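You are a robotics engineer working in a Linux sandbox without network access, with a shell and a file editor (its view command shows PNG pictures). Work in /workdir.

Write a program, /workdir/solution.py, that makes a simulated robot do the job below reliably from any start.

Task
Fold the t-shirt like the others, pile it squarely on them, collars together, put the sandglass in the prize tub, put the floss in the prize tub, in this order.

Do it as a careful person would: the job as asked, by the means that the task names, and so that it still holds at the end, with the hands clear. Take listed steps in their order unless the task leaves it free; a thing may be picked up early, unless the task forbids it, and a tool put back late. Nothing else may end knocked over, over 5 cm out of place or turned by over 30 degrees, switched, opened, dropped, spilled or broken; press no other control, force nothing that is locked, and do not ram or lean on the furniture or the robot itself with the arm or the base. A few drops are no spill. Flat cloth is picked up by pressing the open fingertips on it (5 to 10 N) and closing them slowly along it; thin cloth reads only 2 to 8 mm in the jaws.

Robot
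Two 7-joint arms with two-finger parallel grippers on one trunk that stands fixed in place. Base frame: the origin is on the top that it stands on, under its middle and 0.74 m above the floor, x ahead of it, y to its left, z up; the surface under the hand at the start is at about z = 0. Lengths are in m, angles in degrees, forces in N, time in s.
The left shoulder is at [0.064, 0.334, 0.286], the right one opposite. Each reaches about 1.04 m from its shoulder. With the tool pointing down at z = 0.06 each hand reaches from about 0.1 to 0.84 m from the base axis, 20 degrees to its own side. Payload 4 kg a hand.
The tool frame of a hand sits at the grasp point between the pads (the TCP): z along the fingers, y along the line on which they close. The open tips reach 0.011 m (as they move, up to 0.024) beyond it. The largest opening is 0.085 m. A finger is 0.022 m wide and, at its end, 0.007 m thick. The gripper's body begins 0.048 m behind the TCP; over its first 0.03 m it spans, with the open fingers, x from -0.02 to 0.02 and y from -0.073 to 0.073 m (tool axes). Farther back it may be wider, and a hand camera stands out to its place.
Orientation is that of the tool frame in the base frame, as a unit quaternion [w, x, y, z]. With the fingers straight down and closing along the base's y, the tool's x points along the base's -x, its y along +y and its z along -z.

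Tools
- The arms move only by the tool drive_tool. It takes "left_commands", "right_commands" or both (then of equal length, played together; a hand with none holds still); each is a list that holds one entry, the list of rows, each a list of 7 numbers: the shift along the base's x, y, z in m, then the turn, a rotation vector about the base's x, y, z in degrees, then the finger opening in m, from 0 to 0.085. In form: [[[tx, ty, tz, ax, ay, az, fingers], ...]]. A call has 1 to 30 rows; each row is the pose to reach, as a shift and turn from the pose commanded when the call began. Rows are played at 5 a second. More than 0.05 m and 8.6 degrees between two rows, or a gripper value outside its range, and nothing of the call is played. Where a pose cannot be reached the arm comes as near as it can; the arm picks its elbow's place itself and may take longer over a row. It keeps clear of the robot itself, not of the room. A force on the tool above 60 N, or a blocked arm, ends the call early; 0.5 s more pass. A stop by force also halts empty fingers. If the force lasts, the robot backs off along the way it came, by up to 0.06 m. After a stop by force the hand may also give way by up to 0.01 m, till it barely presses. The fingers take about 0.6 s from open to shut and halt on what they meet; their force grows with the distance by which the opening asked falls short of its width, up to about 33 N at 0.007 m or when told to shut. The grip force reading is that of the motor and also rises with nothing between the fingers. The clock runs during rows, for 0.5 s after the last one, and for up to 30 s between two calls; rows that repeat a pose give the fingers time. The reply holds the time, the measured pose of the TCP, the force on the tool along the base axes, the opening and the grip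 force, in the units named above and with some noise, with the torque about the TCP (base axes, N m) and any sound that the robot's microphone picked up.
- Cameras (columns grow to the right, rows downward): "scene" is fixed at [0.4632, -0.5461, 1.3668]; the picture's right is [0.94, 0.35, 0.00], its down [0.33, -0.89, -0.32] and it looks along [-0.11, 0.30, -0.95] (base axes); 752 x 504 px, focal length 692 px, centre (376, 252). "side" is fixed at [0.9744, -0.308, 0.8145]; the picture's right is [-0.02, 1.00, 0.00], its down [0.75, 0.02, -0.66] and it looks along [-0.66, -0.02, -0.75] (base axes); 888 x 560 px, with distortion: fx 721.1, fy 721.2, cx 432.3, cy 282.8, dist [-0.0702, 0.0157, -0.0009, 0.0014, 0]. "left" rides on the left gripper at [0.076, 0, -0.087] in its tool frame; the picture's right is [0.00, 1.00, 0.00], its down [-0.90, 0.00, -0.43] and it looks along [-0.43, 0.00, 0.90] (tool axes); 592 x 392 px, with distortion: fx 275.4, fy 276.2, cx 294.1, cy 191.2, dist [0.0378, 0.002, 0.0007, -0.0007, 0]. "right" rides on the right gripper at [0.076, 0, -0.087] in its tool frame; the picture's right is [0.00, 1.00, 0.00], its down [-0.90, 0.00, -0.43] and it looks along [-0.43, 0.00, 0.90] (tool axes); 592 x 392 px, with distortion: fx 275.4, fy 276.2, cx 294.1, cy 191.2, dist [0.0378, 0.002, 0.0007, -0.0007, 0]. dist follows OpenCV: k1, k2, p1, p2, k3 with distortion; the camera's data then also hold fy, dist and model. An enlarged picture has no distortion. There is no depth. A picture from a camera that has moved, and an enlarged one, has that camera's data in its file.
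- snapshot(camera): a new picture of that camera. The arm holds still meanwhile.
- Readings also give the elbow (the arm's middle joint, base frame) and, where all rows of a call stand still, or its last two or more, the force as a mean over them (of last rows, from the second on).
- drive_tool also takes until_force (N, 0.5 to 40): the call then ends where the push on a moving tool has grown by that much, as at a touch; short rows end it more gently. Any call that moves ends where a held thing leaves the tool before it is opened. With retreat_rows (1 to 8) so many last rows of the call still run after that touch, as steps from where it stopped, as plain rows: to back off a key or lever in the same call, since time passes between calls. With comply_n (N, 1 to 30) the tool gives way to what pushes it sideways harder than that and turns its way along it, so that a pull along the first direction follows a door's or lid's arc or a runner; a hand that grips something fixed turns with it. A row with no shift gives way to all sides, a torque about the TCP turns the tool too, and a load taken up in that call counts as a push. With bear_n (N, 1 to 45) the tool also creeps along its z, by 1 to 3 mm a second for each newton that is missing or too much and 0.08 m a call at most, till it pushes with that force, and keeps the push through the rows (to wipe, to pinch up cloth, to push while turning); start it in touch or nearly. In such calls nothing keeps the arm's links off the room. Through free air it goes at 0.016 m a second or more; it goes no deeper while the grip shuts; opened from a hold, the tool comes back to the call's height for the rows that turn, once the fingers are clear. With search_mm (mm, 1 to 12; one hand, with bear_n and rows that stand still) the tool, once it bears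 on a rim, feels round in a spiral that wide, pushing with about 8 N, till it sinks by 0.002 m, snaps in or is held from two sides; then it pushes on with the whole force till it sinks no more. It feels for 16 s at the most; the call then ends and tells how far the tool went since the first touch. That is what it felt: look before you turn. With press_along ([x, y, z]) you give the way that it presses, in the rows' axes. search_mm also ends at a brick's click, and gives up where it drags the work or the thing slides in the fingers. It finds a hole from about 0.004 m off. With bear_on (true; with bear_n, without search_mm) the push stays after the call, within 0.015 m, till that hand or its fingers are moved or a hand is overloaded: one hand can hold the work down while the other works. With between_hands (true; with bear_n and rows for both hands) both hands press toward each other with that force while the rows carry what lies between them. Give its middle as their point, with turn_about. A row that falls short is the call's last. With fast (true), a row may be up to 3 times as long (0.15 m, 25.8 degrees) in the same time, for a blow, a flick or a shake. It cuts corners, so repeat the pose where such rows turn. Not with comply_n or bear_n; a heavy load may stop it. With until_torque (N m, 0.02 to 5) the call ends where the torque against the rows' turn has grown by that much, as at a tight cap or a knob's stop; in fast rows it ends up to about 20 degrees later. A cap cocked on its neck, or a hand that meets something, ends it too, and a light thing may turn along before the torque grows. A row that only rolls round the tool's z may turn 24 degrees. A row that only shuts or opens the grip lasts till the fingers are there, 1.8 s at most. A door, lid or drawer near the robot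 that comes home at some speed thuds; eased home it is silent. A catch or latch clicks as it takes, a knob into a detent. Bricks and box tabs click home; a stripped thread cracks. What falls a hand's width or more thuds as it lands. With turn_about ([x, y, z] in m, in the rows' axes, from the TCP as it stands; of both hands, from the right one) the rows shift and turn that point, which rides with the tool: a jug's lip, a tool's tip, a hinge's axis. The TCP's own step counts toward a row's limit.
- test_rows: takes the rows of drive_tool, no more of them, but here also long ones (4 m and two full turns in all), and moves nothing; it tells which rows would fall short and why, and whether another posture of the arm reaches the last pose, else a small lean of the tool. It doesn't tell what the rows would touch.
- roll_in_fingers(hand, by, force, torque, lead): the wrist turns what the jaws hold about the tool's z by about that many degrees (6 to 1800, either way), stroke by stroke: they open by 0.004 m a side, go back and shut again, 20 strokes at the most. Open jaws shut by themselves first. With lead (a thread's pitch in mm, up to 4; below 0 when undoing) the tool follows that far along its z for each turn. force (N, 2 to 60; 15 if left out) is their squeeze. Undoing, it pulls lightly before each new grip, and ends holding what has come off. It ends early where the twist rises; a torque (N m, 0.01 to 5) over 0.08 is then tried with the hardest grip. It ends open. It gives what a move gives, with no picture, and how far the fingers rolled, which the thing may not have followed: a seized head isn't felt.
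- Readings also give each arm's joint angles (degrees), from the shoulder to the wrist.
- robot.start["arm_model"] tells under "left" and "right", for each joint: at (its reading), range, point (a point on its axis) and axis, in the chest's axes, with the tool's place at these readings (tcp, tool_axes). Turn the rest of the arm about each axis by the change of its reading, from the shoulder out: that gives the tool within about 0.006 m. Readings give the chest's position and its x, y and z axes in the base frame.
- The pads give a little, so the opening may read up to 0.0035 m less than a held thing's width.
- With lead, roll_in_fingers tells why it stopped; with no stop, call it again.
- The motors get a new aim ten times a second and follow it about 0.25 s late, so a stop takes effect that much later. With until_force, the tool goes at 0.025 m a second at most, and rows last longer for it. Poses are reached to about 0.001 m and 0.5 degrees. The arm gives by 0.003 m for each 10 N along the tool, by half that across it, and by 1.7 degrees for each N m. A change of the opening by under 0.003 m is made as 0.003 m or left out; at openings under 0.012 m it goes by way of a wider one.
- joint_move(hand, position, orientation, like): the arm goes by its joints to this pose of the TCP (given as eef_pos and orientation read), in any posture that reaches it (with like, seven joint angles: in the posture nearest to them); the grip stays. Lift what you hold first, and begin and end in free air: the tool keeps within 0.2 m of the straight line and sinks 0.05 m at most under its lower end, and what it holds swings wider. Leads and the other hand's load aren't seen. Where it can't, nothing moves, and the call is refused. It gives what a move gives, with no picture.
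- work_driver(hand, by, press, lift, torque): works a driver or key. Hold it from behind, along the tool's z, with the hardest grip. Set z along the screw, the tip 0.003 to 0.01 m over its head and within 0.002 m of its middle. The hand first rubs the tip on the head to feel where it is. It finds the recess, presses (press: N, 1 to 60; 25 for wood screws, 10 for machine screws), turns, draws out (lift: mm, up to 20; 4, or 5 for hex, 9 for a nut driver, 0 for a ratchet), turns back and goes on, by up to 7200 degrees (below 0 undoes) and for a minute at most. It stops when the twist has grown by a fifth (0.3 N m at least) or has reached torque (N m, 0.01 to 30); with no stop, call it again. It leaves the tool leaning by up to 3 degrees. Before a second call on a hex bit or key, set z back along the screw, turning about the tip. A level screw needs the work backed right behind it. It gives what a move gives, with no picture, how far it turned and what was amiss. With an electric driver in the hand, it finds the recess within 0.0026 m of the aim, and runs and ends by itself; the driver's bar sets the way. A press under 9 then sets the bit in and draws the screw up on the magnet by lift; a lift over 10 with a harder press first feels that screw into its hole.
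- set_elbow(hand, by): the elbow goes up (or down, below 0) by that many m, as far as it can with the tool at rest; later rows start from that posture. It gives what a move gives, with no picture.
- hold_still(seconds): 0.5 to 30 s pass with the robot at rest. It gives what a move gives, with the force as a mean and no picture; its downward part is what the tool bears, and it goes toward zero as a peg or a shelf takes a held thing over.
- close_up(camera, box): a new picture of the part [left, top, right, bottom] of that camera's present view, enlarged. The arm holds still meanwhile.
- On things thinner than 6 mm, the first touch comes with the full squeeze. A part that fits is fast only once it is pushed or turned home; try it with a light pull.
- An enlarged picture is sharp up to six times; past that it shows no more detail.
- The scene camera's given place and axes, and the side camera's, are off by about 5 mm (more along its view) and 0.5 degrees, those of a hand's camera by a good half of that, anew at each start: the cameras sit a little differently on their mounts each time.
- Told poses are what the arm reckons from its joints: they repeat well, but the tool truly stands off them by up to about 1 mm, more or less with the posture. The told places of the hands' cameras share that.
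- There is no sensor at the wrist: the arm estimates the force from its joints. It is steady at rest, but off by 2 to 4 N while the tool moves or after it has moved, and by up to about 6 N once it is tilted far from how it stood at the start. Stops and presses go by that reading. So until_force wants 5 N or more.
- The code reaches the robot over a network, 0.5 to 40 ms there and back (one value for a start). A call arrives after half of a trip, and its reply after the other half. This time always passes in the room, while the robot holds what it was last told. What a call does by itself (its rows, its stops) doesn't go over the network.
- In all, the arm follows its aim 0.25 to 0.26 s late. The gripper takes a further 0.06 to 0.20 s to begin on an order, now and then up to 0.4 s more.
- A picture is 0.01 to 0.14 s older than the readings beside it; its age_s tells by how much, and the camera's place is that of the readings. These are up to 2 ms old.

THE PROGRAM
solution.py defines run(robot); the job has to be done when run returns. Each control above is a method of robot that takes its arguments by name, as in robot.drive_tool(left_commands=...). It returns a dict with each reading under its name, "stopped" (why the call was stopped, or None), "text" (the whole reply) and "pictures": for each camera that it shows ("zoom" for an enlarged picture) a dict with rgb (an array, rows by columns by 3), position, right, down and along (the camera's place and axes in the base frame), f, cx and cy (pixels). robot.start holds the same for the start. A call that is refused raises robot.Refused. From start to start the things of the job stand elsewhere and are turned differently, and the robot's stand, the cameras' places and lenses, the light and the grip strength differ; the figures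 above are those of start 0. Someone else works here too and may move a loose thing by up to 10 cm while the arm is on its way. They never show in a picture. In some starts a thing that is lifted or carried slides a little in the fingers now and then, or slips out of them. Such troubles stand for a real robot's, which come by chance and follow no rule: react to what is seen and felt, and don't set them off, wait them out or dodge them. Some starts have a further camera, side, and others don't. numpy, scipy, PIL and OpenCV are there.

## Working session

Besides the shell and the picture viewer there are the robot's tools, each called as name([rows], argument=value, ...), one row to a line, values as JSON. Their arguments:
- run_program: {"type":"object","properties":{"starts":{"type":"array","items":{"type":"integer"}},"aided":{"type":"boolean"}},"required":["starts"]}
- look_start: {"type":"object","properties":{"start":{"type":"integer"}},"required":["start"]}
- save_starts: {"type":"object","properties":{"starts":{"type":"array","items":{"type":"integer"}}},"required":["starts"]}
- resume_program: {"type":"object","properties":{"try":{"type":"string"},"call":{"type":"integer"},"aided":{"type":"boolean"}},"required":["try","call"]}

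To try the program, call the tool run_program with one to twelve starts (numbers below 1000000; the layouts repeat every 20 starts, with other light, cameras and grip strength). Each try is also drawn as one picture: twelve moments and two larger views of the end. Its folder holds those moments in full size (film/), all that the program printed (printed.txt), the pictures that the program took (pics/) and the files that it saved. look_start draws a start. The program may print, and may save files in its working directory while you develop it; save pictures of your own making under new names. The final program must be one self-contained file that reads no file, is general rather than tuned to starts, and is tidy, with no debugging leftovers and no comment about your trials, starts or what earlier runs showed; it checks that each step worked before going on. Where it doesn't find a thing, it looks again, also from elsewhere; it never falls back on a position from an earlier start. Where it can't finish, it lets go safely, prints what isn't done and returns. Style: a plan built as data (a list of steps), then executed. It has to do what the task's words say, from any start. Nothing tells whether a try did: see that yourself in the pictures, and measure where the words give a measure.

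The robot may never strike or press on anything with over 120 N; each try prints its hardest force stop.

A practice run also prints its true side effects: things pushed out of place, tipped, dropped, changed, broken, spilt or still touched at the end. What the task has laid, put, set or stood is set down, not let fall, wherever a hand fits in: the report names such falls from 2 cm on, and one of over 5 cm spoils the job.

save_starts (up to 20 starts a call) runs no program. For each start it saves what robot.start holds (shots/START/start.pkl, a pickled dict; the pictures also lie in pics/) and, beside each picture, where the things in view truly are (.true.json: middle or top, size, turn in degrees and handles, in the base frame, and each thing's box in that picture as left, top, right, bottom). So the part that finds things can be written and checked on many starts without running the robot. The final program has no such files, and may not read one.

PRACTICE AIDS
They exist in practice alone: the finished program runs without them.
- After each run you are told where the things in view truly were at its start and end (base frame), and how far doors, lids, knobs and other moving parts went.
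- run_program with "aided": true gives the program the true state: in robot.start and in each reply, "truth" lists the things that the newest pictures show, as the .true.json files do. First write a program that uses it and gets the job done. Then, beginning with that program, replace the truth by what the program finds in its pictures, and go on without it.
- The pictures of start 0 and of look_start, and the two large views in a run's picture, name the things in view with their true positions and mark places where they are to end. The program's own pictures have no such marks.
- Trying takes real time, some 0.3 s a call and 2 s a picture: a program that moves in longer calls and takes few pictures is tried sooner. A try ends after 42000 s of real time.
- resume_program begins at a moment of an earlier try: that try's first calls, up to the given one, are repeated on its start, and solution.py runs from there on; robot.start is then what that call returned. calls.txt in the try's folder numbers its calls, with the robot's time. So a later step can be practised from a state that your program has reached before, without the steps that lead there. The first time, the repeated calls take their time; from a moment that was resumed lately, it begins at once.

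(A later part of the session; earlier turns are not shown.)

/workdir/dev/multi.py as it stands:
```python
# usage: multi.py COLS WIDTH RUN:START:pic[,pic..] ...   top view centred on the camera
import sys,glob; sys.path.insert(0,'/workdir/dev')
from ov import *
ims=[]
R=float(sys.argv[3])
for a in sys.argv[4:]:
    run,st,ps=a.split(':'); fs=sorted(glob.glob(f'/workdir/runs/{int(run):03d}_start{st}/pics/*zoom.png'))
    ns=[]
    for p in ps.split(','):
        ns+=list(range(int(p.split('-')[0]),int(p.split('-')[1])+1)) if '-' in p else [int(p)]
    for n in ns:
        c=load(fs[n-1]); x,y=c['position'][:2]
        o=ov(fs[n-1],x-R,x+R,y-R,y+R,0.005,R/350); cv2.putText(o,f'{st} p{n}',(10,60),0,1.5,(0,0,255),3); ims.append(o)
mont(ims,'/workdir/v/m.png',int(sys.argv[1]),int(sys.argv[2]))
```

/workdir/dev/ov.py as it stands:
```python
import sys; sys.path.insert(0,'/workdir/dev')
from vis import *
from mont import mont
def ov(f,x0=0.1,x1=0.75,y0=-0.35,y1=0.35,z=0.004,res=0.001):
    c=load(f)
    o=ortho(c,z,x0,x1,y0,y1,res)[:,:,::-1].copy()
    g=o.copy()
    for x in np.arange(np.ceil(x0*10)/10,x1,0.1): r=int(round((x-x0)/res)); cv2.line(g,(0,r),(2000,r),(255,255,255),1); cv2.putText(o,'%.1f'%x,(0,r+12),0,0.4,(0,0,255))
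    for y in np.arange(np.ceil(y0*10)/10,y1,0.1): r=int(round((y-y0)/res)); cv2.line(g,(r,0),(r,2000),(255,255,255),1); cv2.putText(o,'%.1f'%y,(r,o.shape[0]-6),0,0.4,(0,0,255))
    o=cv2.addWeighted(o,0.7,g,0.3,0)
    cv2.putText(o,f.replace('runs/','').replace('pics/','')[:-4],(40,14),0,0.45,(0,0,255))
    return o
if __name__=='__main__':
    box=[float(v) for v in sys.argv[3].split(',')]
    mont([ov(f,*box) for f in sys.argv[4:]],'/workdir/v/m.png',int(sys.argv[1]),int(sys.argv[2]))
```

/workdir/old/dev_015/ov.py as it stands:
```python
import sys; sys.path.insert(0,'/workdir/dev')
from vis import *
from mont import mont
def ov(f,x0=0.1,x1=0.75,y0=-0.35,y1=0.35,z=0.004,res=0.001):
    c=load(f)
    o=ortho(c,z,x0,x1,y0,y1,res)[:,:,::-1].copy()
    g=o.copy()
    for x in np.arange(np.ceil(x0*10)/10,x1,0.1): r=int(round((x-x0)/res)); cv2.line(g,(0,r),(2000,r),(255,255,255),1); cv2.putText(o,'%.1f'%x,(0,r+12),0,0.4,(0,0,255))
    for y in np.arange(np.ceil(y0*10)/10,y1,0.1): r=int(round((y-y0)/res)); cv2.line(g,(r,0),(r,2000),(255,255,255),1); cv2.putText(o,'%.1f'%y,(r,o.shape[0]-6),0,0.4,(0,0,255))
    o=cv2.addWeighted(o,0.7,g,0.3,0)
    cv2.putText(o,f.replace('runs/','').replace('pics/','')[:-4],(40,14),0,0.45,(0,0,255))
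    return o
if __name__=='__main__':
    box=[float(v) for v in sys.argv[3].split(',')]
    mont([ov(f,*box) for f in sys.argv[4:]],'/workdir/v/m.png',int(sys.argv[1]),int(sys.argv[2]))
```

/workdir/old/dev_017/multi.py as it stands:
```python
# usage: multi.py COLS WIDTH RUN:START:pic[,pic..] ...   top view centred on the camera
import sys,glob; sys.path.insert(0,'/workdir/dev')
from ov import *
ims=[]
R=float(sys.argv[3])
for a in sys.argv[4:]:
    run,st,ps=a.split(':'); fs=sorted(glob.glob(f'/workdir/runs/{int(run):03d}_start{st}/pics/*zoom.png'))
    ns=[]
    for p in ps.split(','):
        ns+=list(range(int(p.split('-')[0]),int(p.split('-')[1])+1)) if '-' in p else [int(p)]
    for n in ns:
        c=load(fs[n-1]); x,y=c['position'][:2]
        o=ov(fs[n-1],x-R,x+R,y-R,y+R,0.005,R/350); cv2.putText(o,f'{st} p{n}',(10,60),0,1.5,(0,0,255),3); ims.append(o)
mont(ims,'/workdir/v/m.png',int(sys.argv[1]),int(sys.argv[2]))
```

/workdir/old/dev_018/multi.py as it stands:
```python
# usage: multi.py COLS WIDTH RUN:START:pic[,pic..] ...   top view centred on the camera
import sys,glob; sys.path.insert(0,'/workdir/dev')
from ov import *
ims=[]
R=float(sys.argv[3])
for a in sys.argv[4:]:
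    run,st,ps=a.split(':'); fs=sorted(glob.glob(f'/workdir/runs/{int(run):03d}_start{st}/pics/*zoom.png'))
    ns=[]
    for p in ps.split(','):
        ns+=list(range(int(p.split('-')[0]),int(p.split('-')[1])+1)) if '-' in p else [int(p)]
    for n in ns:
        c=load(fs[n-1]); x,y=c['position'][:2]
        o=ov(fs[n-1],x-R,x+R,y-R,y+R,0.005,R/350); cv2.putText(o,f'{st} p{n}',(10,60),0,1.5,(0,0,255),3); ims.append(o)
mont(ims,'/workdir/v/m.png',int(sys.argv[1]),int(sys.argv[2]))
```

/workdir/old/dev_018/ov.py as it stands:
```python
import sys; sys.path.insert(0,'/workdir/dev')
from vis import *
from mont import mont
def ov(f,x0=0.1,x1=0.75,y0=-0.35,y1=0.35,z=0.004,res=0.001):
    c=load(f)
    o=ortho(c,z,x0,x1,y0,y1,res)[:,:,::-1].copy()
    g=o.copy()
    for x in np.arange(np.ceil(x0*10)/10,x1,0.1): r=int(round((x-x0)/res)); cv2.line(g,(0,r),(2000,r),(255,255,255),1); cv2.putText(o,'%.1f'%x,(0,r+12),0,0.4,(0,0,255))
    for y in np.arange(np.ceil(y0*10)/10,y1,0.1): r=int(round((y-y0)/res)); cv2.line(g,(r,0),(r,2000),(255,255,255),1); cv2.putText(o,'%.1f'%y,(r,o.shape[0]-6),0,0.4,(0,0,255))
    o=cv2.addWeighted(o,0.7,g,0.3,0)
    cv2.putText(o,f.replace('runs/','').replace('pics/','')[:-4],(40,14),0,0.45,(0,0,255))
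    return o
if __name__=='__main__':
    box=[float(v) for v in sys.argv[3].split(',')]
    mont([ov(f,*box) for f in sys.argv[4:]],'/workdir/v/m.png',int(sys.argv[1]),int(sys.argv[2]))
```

View /workdir/v/m.png

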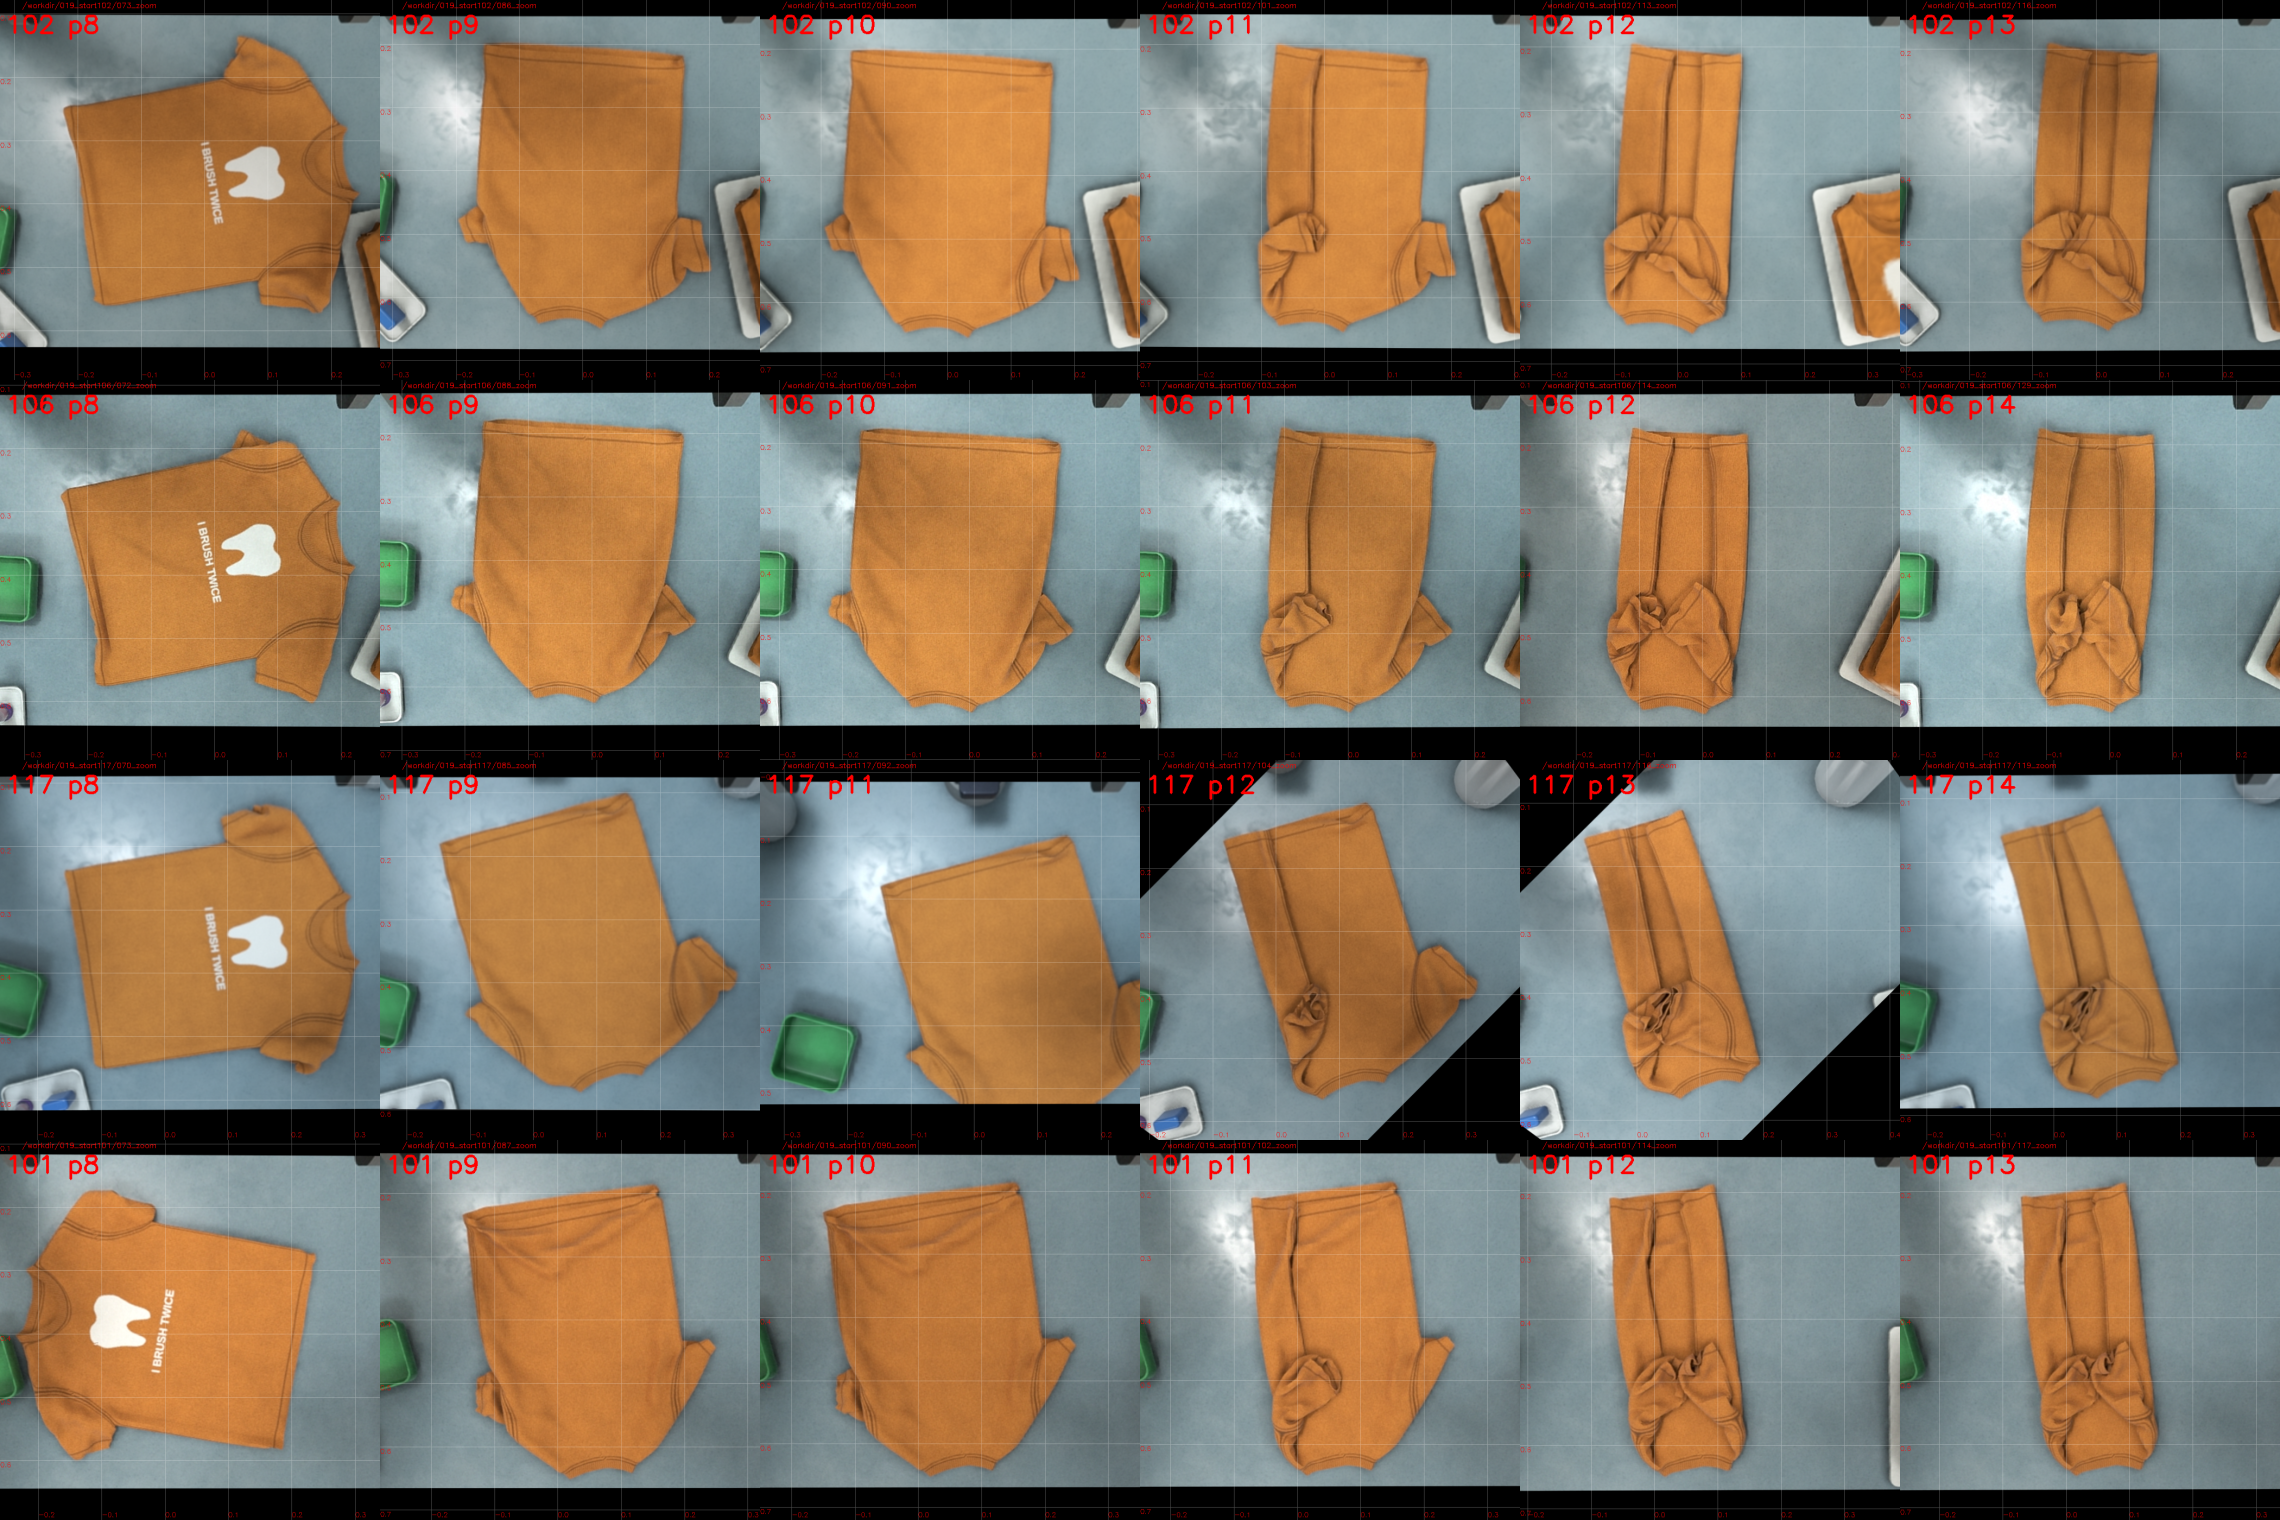

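```bash
cd /workdir && for d in runs/017_* runs/018_*; do echo -n "$d: "; grep -E "^  state|^>> try|^>> fold_side" $d/log.txt | awk '/state/{printf "[%s %s %s %s] ", $3, ($9=="True"?"FLAT":""), ($11=="True"?"UP":""), ($12=="True"?"slv":"NOSLV")} /try/{printf "%s ", $3} /fold_side/{printf "FOLD "}' | sed 's/\[0\.[0-6][^]]*\]/./g'; echo; done; grep -n "patience\|sleeves_show" old/dev_018/job.py
```

```text
runs/017_start67: . tip . tip . ends . sleeves [0.849   NOSLV] sleeves [0.863   NOSLV] tip . ends . sleeves [0.792   NOSLV] sleeves [0.801   NOSLV] tip . ends . tip . ends . tip . ends . tip . tip . ends . tip . ends . tip 
runs/017_start69: . tip . ends [0.730  UP NOSLV] sleeves [0.754   NOSLV] hem [1.000  UP NOSLV] sleeves [0.856   NOSLV] hem sleeves [0.830   NOSLV] hem [1.000  UP NOSLV] sleeves tip . ends [0.840  UP NOSLV] hem [1.000   NOSLV] sleeves [0.736   NOSLV] hem [1.000   NOSLV] sleeves 
runs/017_start70: . tip . tip . ends [0.758   NOSLV] hem [1.000 FLAT UP NOSLV] hem [0.987   NOSLV] sleeves [0.702   NOSLV] hem sleeves . hem tip . ends . tip . ends . tip . ends . tip . ends . tip 
runs/017_start71: . tip . tip . ends . tip . ends . tip . ends . tip . ends . tip . ends . tip . ends . tip . ends . tip . tip . ends . tip . ends 
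runs/017_start72: . tip . ends . sleeves . sleeves [0.789   NOSLV] hem [1.000  UP NOSLV] sleeves [0.790   NOSLV] hem [1.000 FLAT UP NOSLV] hem [1.000   NOSLV] sleeves [0.814   NOSLV] hem [1.000 FLAT UP NOSLV] hem FOLD FOLD . tip . ends . tip . ends . sleeves . tip . tip . tip . ends . sleeves 
runs/017_start73: . tip . tip . ends [0.767   NOSLV] hem sleeves [0.776   NOSLV] hem sleeves [0.800   NOSLV] hem tip . ends . sleeves [0.769   NOSLV] hem sleeves [0.796   NOSLV] hem tip . ends 
runs/017_start74: . tip . ends . sleeves [0.825   NOSLV] hem [1.000  UP NOSLV] sleeves [0.856  UP NOSLV] hem [0.987   NOSLV] sleeves [0.813   NOSLV] hem [1.000  UP NOSLV] sleeves [0.889  UP NOSLV] hem [0.991   NOSLV] sleeves [0.744   NOSLV] hem [0.999  UP NOSLV] sleeves [0.938  UP NOSLV] hem [0.997   NOSLV] sleeves [0.809   NOSLV] hem [1.000  UP NOSLV] hem [1.000   NOSLV] sleeves [0.814   NOSLV] hem 
runs/017_start75: . tip . tip . ends . tip . ends . sleeves [0.793   NOSLV] hem [0.997 FLAT UP NOSLV] hem [1.000   NOSLV] sleeves [0.800   NOSLV] hem [1.000 FLAT  NOSLV] hem [1.000   NOSLV] sleeves [0.800   NOSLV] hem [1.000 FLAT  NOSLV] hem [1.000   NOSLV] sleeves [0.817   NOSLV] hem [1.000   NOSLV] sleeves [0.767   NOSLV] hem [1.000 FLAT  NOSLV] hem 
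runs/017_start76: . tip . tip . ends [0.766   NOSLV] hem [1.000   NOSLV] sleeves [0.852   NOSLV] hem [1.000 FLAT  NOSLV] hem [1.000   NOSLV] sleeves [0.860   NOSLV] hem [1.000  UP NOSLV] sleeves [0.948  UP NOSLV] hem [1.000   NOSLV] sleeves [0.849   NOSLV] hem [1.000  UP NOSLV] sleeves [0.819   NOSLV] hem [1.000  UP NOSLV] sleeves [0.806   NOSLV] hem [1.000  UP NOSLV] sleeves [0.998 FLAT UP NOSLV] hem 
runs/017_start77: . tip . ends . sleeves [0.849   NOSLV] sleeves [0.832   NOSLV] hem [1.000   NOSLV] sleeves [0.930   NOSLV] hem [0.999  UP NOSLV] sleeves [0.895  UP NOSLV] hem [1.000   NOSLV] sleeves tip . ends . sleeves [0.781   NOSLV] sleeves [0.803   NOSLV] hem [0.999  UP NOSLV] sleeves [0.875  UP NOSLV] hem [1.000   NOSLV] sleeves [0.812   NOSLV] hem [1.000   NOSLV] sleeves 
runs/017_start78: . tip . tip . ends . sleeves [0.904  UP NOSLV] sleeves [0.959  UP NOSLV] hem FOLD FOLD 
runs/017_start79: . tip . ends . sleeves [0.825   NOSLV] hem [0.997   NOSLV] sleeves [0.848   NOSLV] hem [1.000  UP NOSLV] sleeves [0.901  UP NOSLV] hem FOLD FOLD 
runs/018_start80: . tip . tip . ends . sleeves [0.782   NOSLV] hem [1.000 FLAT  NOSLV] hem FOLD FOLD . tip . tip . ends . trailing [0.920   NOSLV] hem [0.981   NOSLV] sleeves [0.710   NOSLV] sleeves [0.745   NOSLV] hem [0.999 FLAT UP NOSLV] hem sleeves [0.836  UP NOSLV] hem 
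runs/018_start81: . tip . tip . ends [0.772   NOSLV] hem [1.000 FLAT UP NOSLV] hem [1.000   NOSLV] sleeves [0.756   NOSLV] hem [1.000 FLAT UP NOSLV] hem FOLD FOLD . tip . tip . ends . sleeves [0.763   NOSLV] hem [1.000 FLAT  NOSLV] hem sleeves 
runs/018_start82: . tip . ends . sleeves [0.782   NOSLV] hem [1.000 FLAT UP NOSLV] hem FOLD FOLD . tip . tip . tip . ends . trailing . sleeves . tip . ends . trailing . tip . ends . trailing [0.720  UP NOSLV] sleeves 
runs/018_start83: . tip . ends [0.784   NOSLV] hem [0.999 FLAT  NOSLV] hem FOLD FOLD 
runs/018_start84: . tip . ends [0.844   NOSLV] hem [1.000 FLAT  NOSLV] hem FOLD FOLD . tip . tip . ends . sleeves [0.865   NOSLV] sleeves [0.810   NOSLV] tip . ends . sleeves [0.798   NOSLV] hem [1.000 FLAT UP NOSLV] hem FOLD FOLD 
runs/018_start85: . tip . tip . ends . trailing [0.781   NOSLV] hem FOLD FOLD . tip . tip . ends [0.805   NOSLV] hem [1.000 FLAT  NOSLV] hem FOLD FOLD . tip . tip . ends . sleeves 
runs/018_start86: . tip . ends . sleeves [0.721   NOSLV] hem [1.000 FLAT UP NOSLV] hem [0.999   NOSLV] sleeves . hem [1.000 FLAT UP NOSLV] hem [0.996   NOSLV] sleeves . hem [1.000 FLAT UP NOSLV] hem FOLD FOLD . tip . tip . ends . sleeves [0.888   NOSLV] sleeves [0.872  UP NOSLV] hem 
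runs/018_start89: . tip . ends [0.824   NOSLV] hem [1.000 FLAT  NOSLV] hem FOLD FOLD 
runs/018_start90: . tip . tip . ends . sleeves . tip . ends . sleeves [0.837  UP NOSLV] sleeves [0.798  UP NOSLV] hem FOLD FOLD . tip . ends . sleeves [0.824   NOSLV] hem [1.000 FLAT UP NOSLV] hem FOLD FOLD 
runs/018_start93: . tip . tip . ends . sleeves . sleeves [0.786   NOSLV] hem [0.998 FLAT  NOSLV] hem FOLD FOLD . tip . tip . ends . trailing [0.935   NOSLV] sleeves . sleeves . tip . ends . sleeves [0.825   NOSLV] hem 
runs/018_start97: . tip . ends . sleeves [0.828   NOSLV] hem [1.000 FLAT UP NOSLV] hem sleeves [0.943  UP NOSLV] hem [1.000   NOSLV] sleeves . hem [1.000 FLAT UP NOSLV] hem sleeves [0.818   NOSLV] hem [1.000 FLAT UP NOSLV] hem sleeves [0.801   NOSLV] hem [1.000 FLAT UP NOSLV] hem sleeves 
runs/018_start99: . tip . ends . sleeves [0.809   NOSLV] hem [1.000 FLAT UP NOSLV] hem sleeves [0.942  UP NOSLV] hem [0.984   NOSLV] sleeves [0.703   NOSLV] sleeves . hem [0.998 FLAT UP NOSLV] hem sleeves [0.779   NOSLV] hem [1.000 FLAT UP NOSLV] hem sleeves [0.885  UP NOSLV] hem [0.997   NOSLV] sleeves . hem [1.000 FLAT UP NOSLV] hem sleeves 
329:        done, ends, patience = [None], [], 2
336:                if cloth.sleeves_show(whole.frame) or not patience:
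339:                patience, flat = patience - 1, False
```

```bash
cd /workdir && python3 dev/multi.py 6 380 0.3 19:100:13,15,16 19:103:12,13,15 19:104:9,10,12 19:105:8,9,11 19:107:9,10,12 19:110:10,11,13 19:113:9,10,12 19:119:7,8,10
```

```text
(no output)
```

View /workdir/v/m.png

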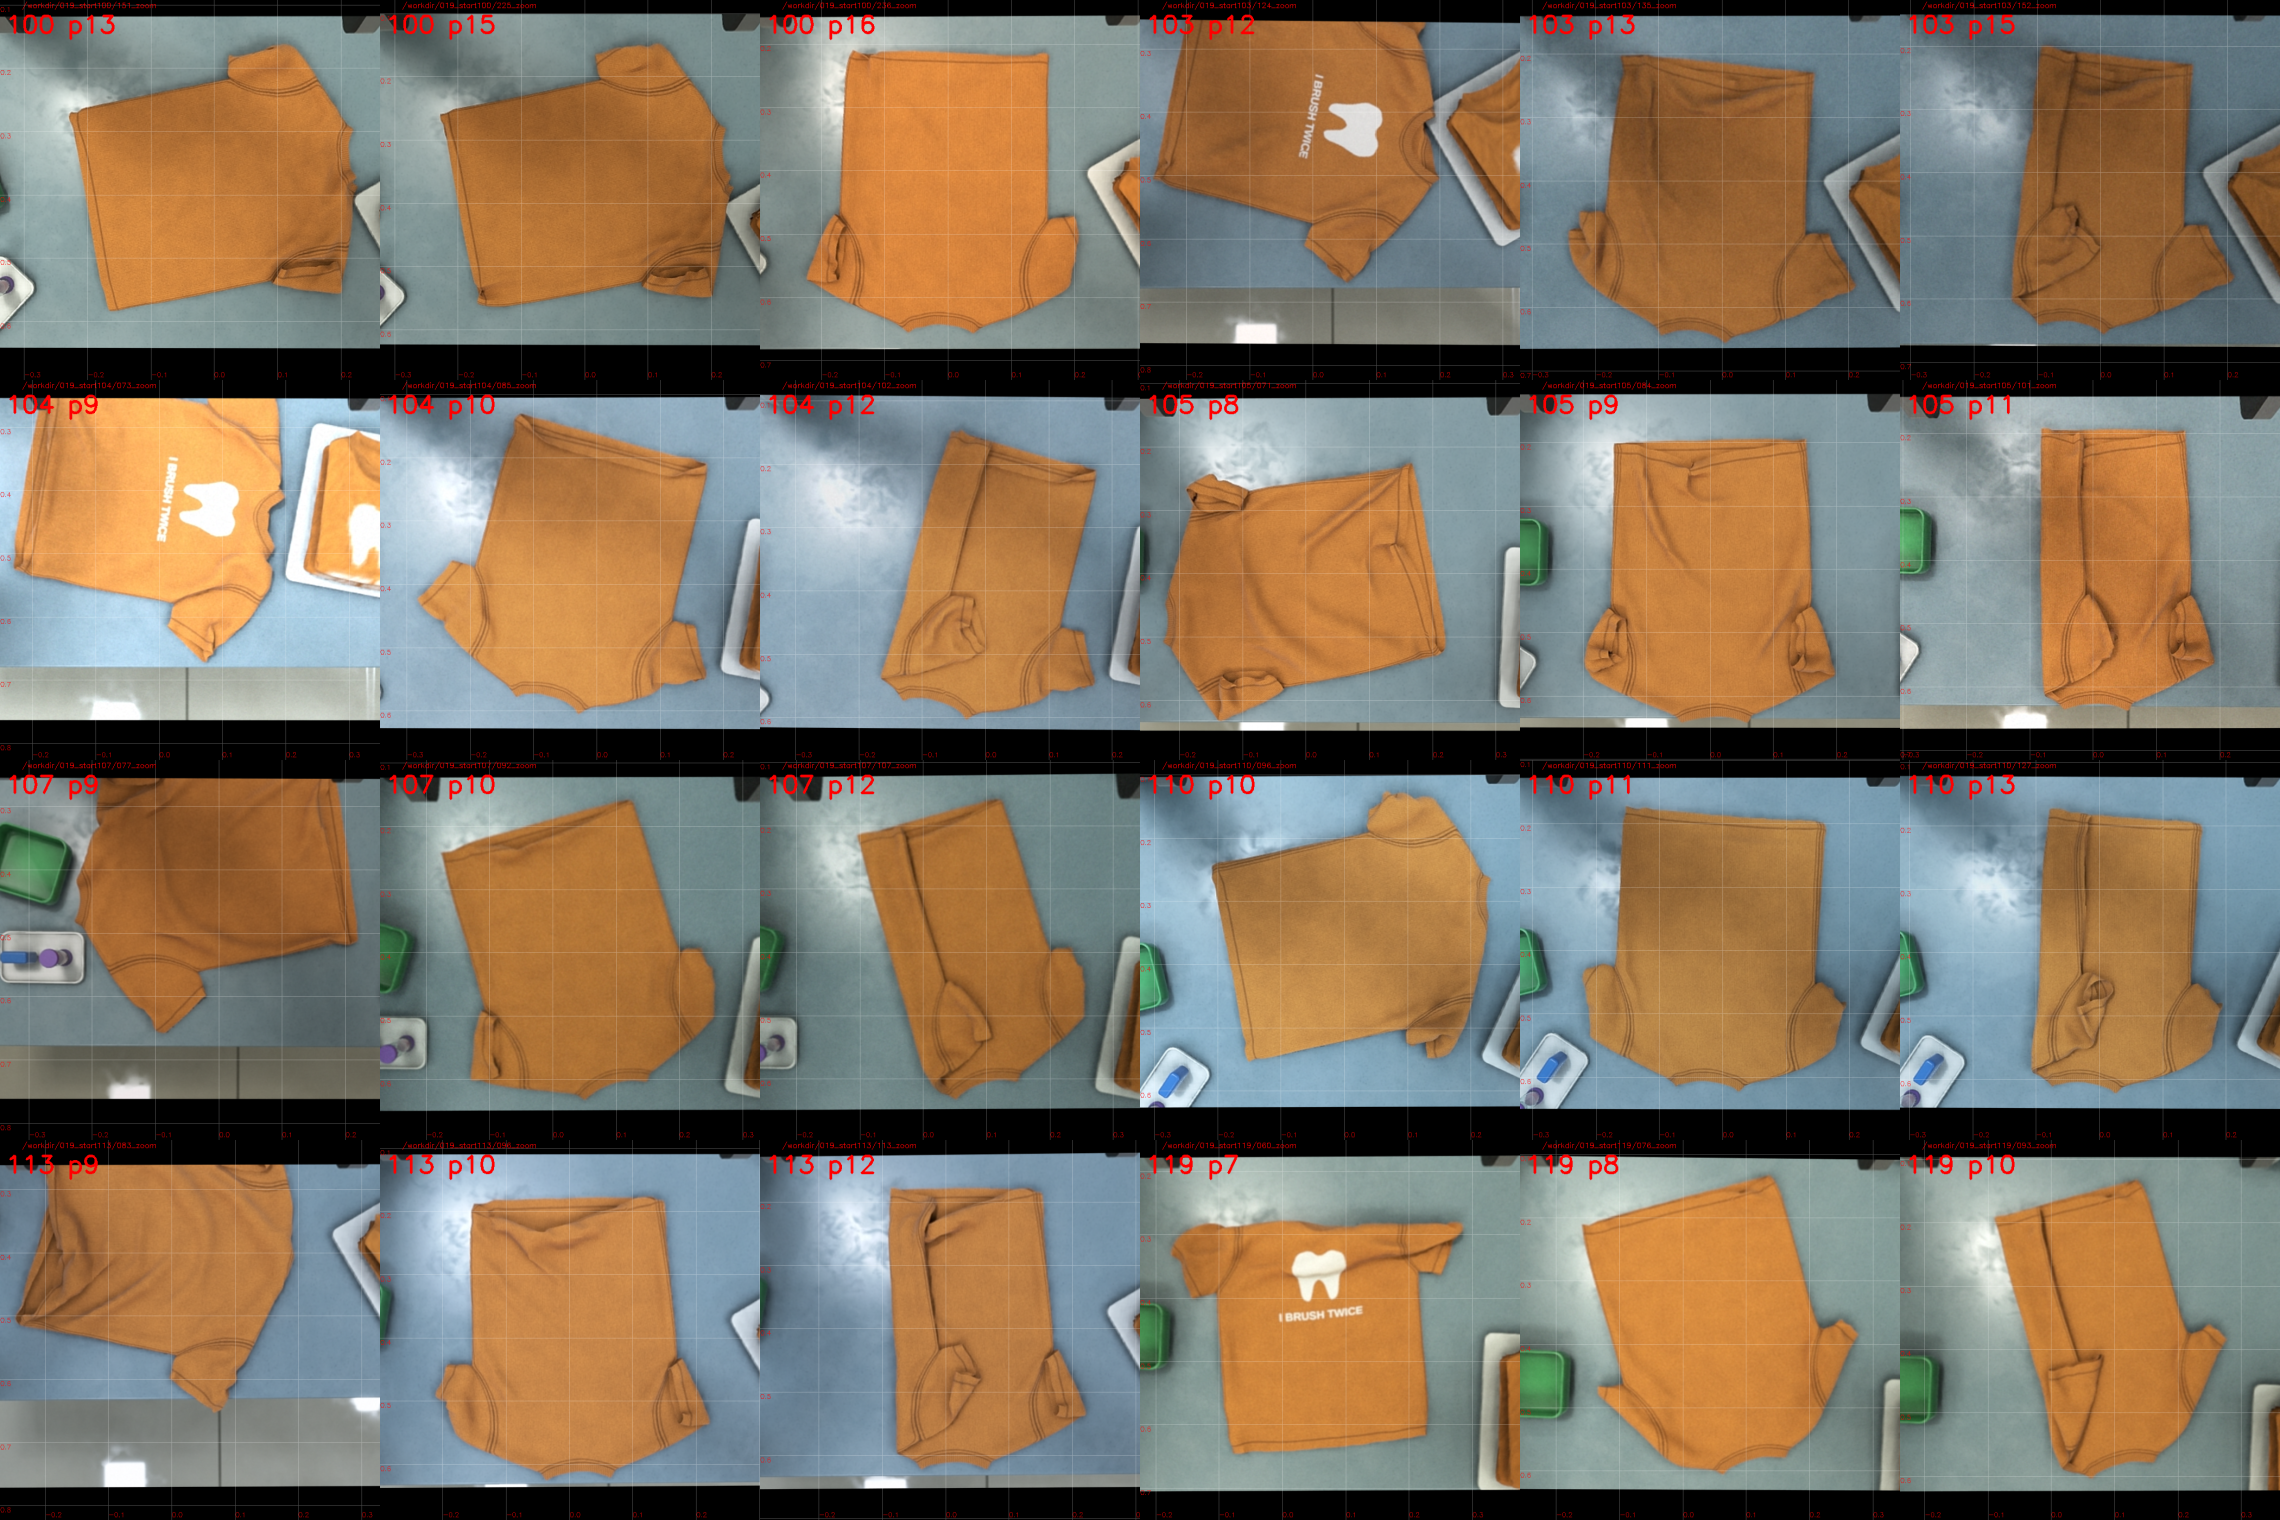

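```bash
cd /workdir && python3 dev/multi.py 4 520 0.27 19:103:14-17 19:105:10-13 19:113:11-14 && grep -E "^>> fold_over|<match" runs/019_start103/log.txt | tail -9 | cut -c1-260
```

```text
  <match (([0.214, -0.004], -5.457), 0.997, 0.0)
  <match (([0.214, -0.004], -5.495), 0.998, 0.0)
>> fold_over [{'left': [0.018, -0.151], 'right': [0.304, -0.205]}, {'left': [0.018, -0.021], 'right': [0.304, 0.033]}, {'left': 180, 'right': 180}, 90, 0.036]
  <match (([0.212, -0.007], -6.414), 1.0, 0.0)
>> fold_over [{'right': [0.018, 0.154], 'left': [0.326, 0.251]}, {'right': [0.018, 0.021], 'left': [0.326, -0.077]}, {'right': 180, 'left': 180}, -90, 0.036]
  <match (([0.211, -0.008], -7.836), 0.994, 0.002)
  <match (([0.212, -0.013], -8.266), 0.987, 0.001)
>> fold_over [{'left': [-0.002, 0.065], 'right': [0.002, -0.065]}, {'left': [0.413, 0.065], 'right': [0.413, -0.065]}, {'left': 270.0, 'right': 90.0}, 0, 0.048, 0.9]
  <match (([0.43, -0.064], -1.218), 0.989, 0.0)
```

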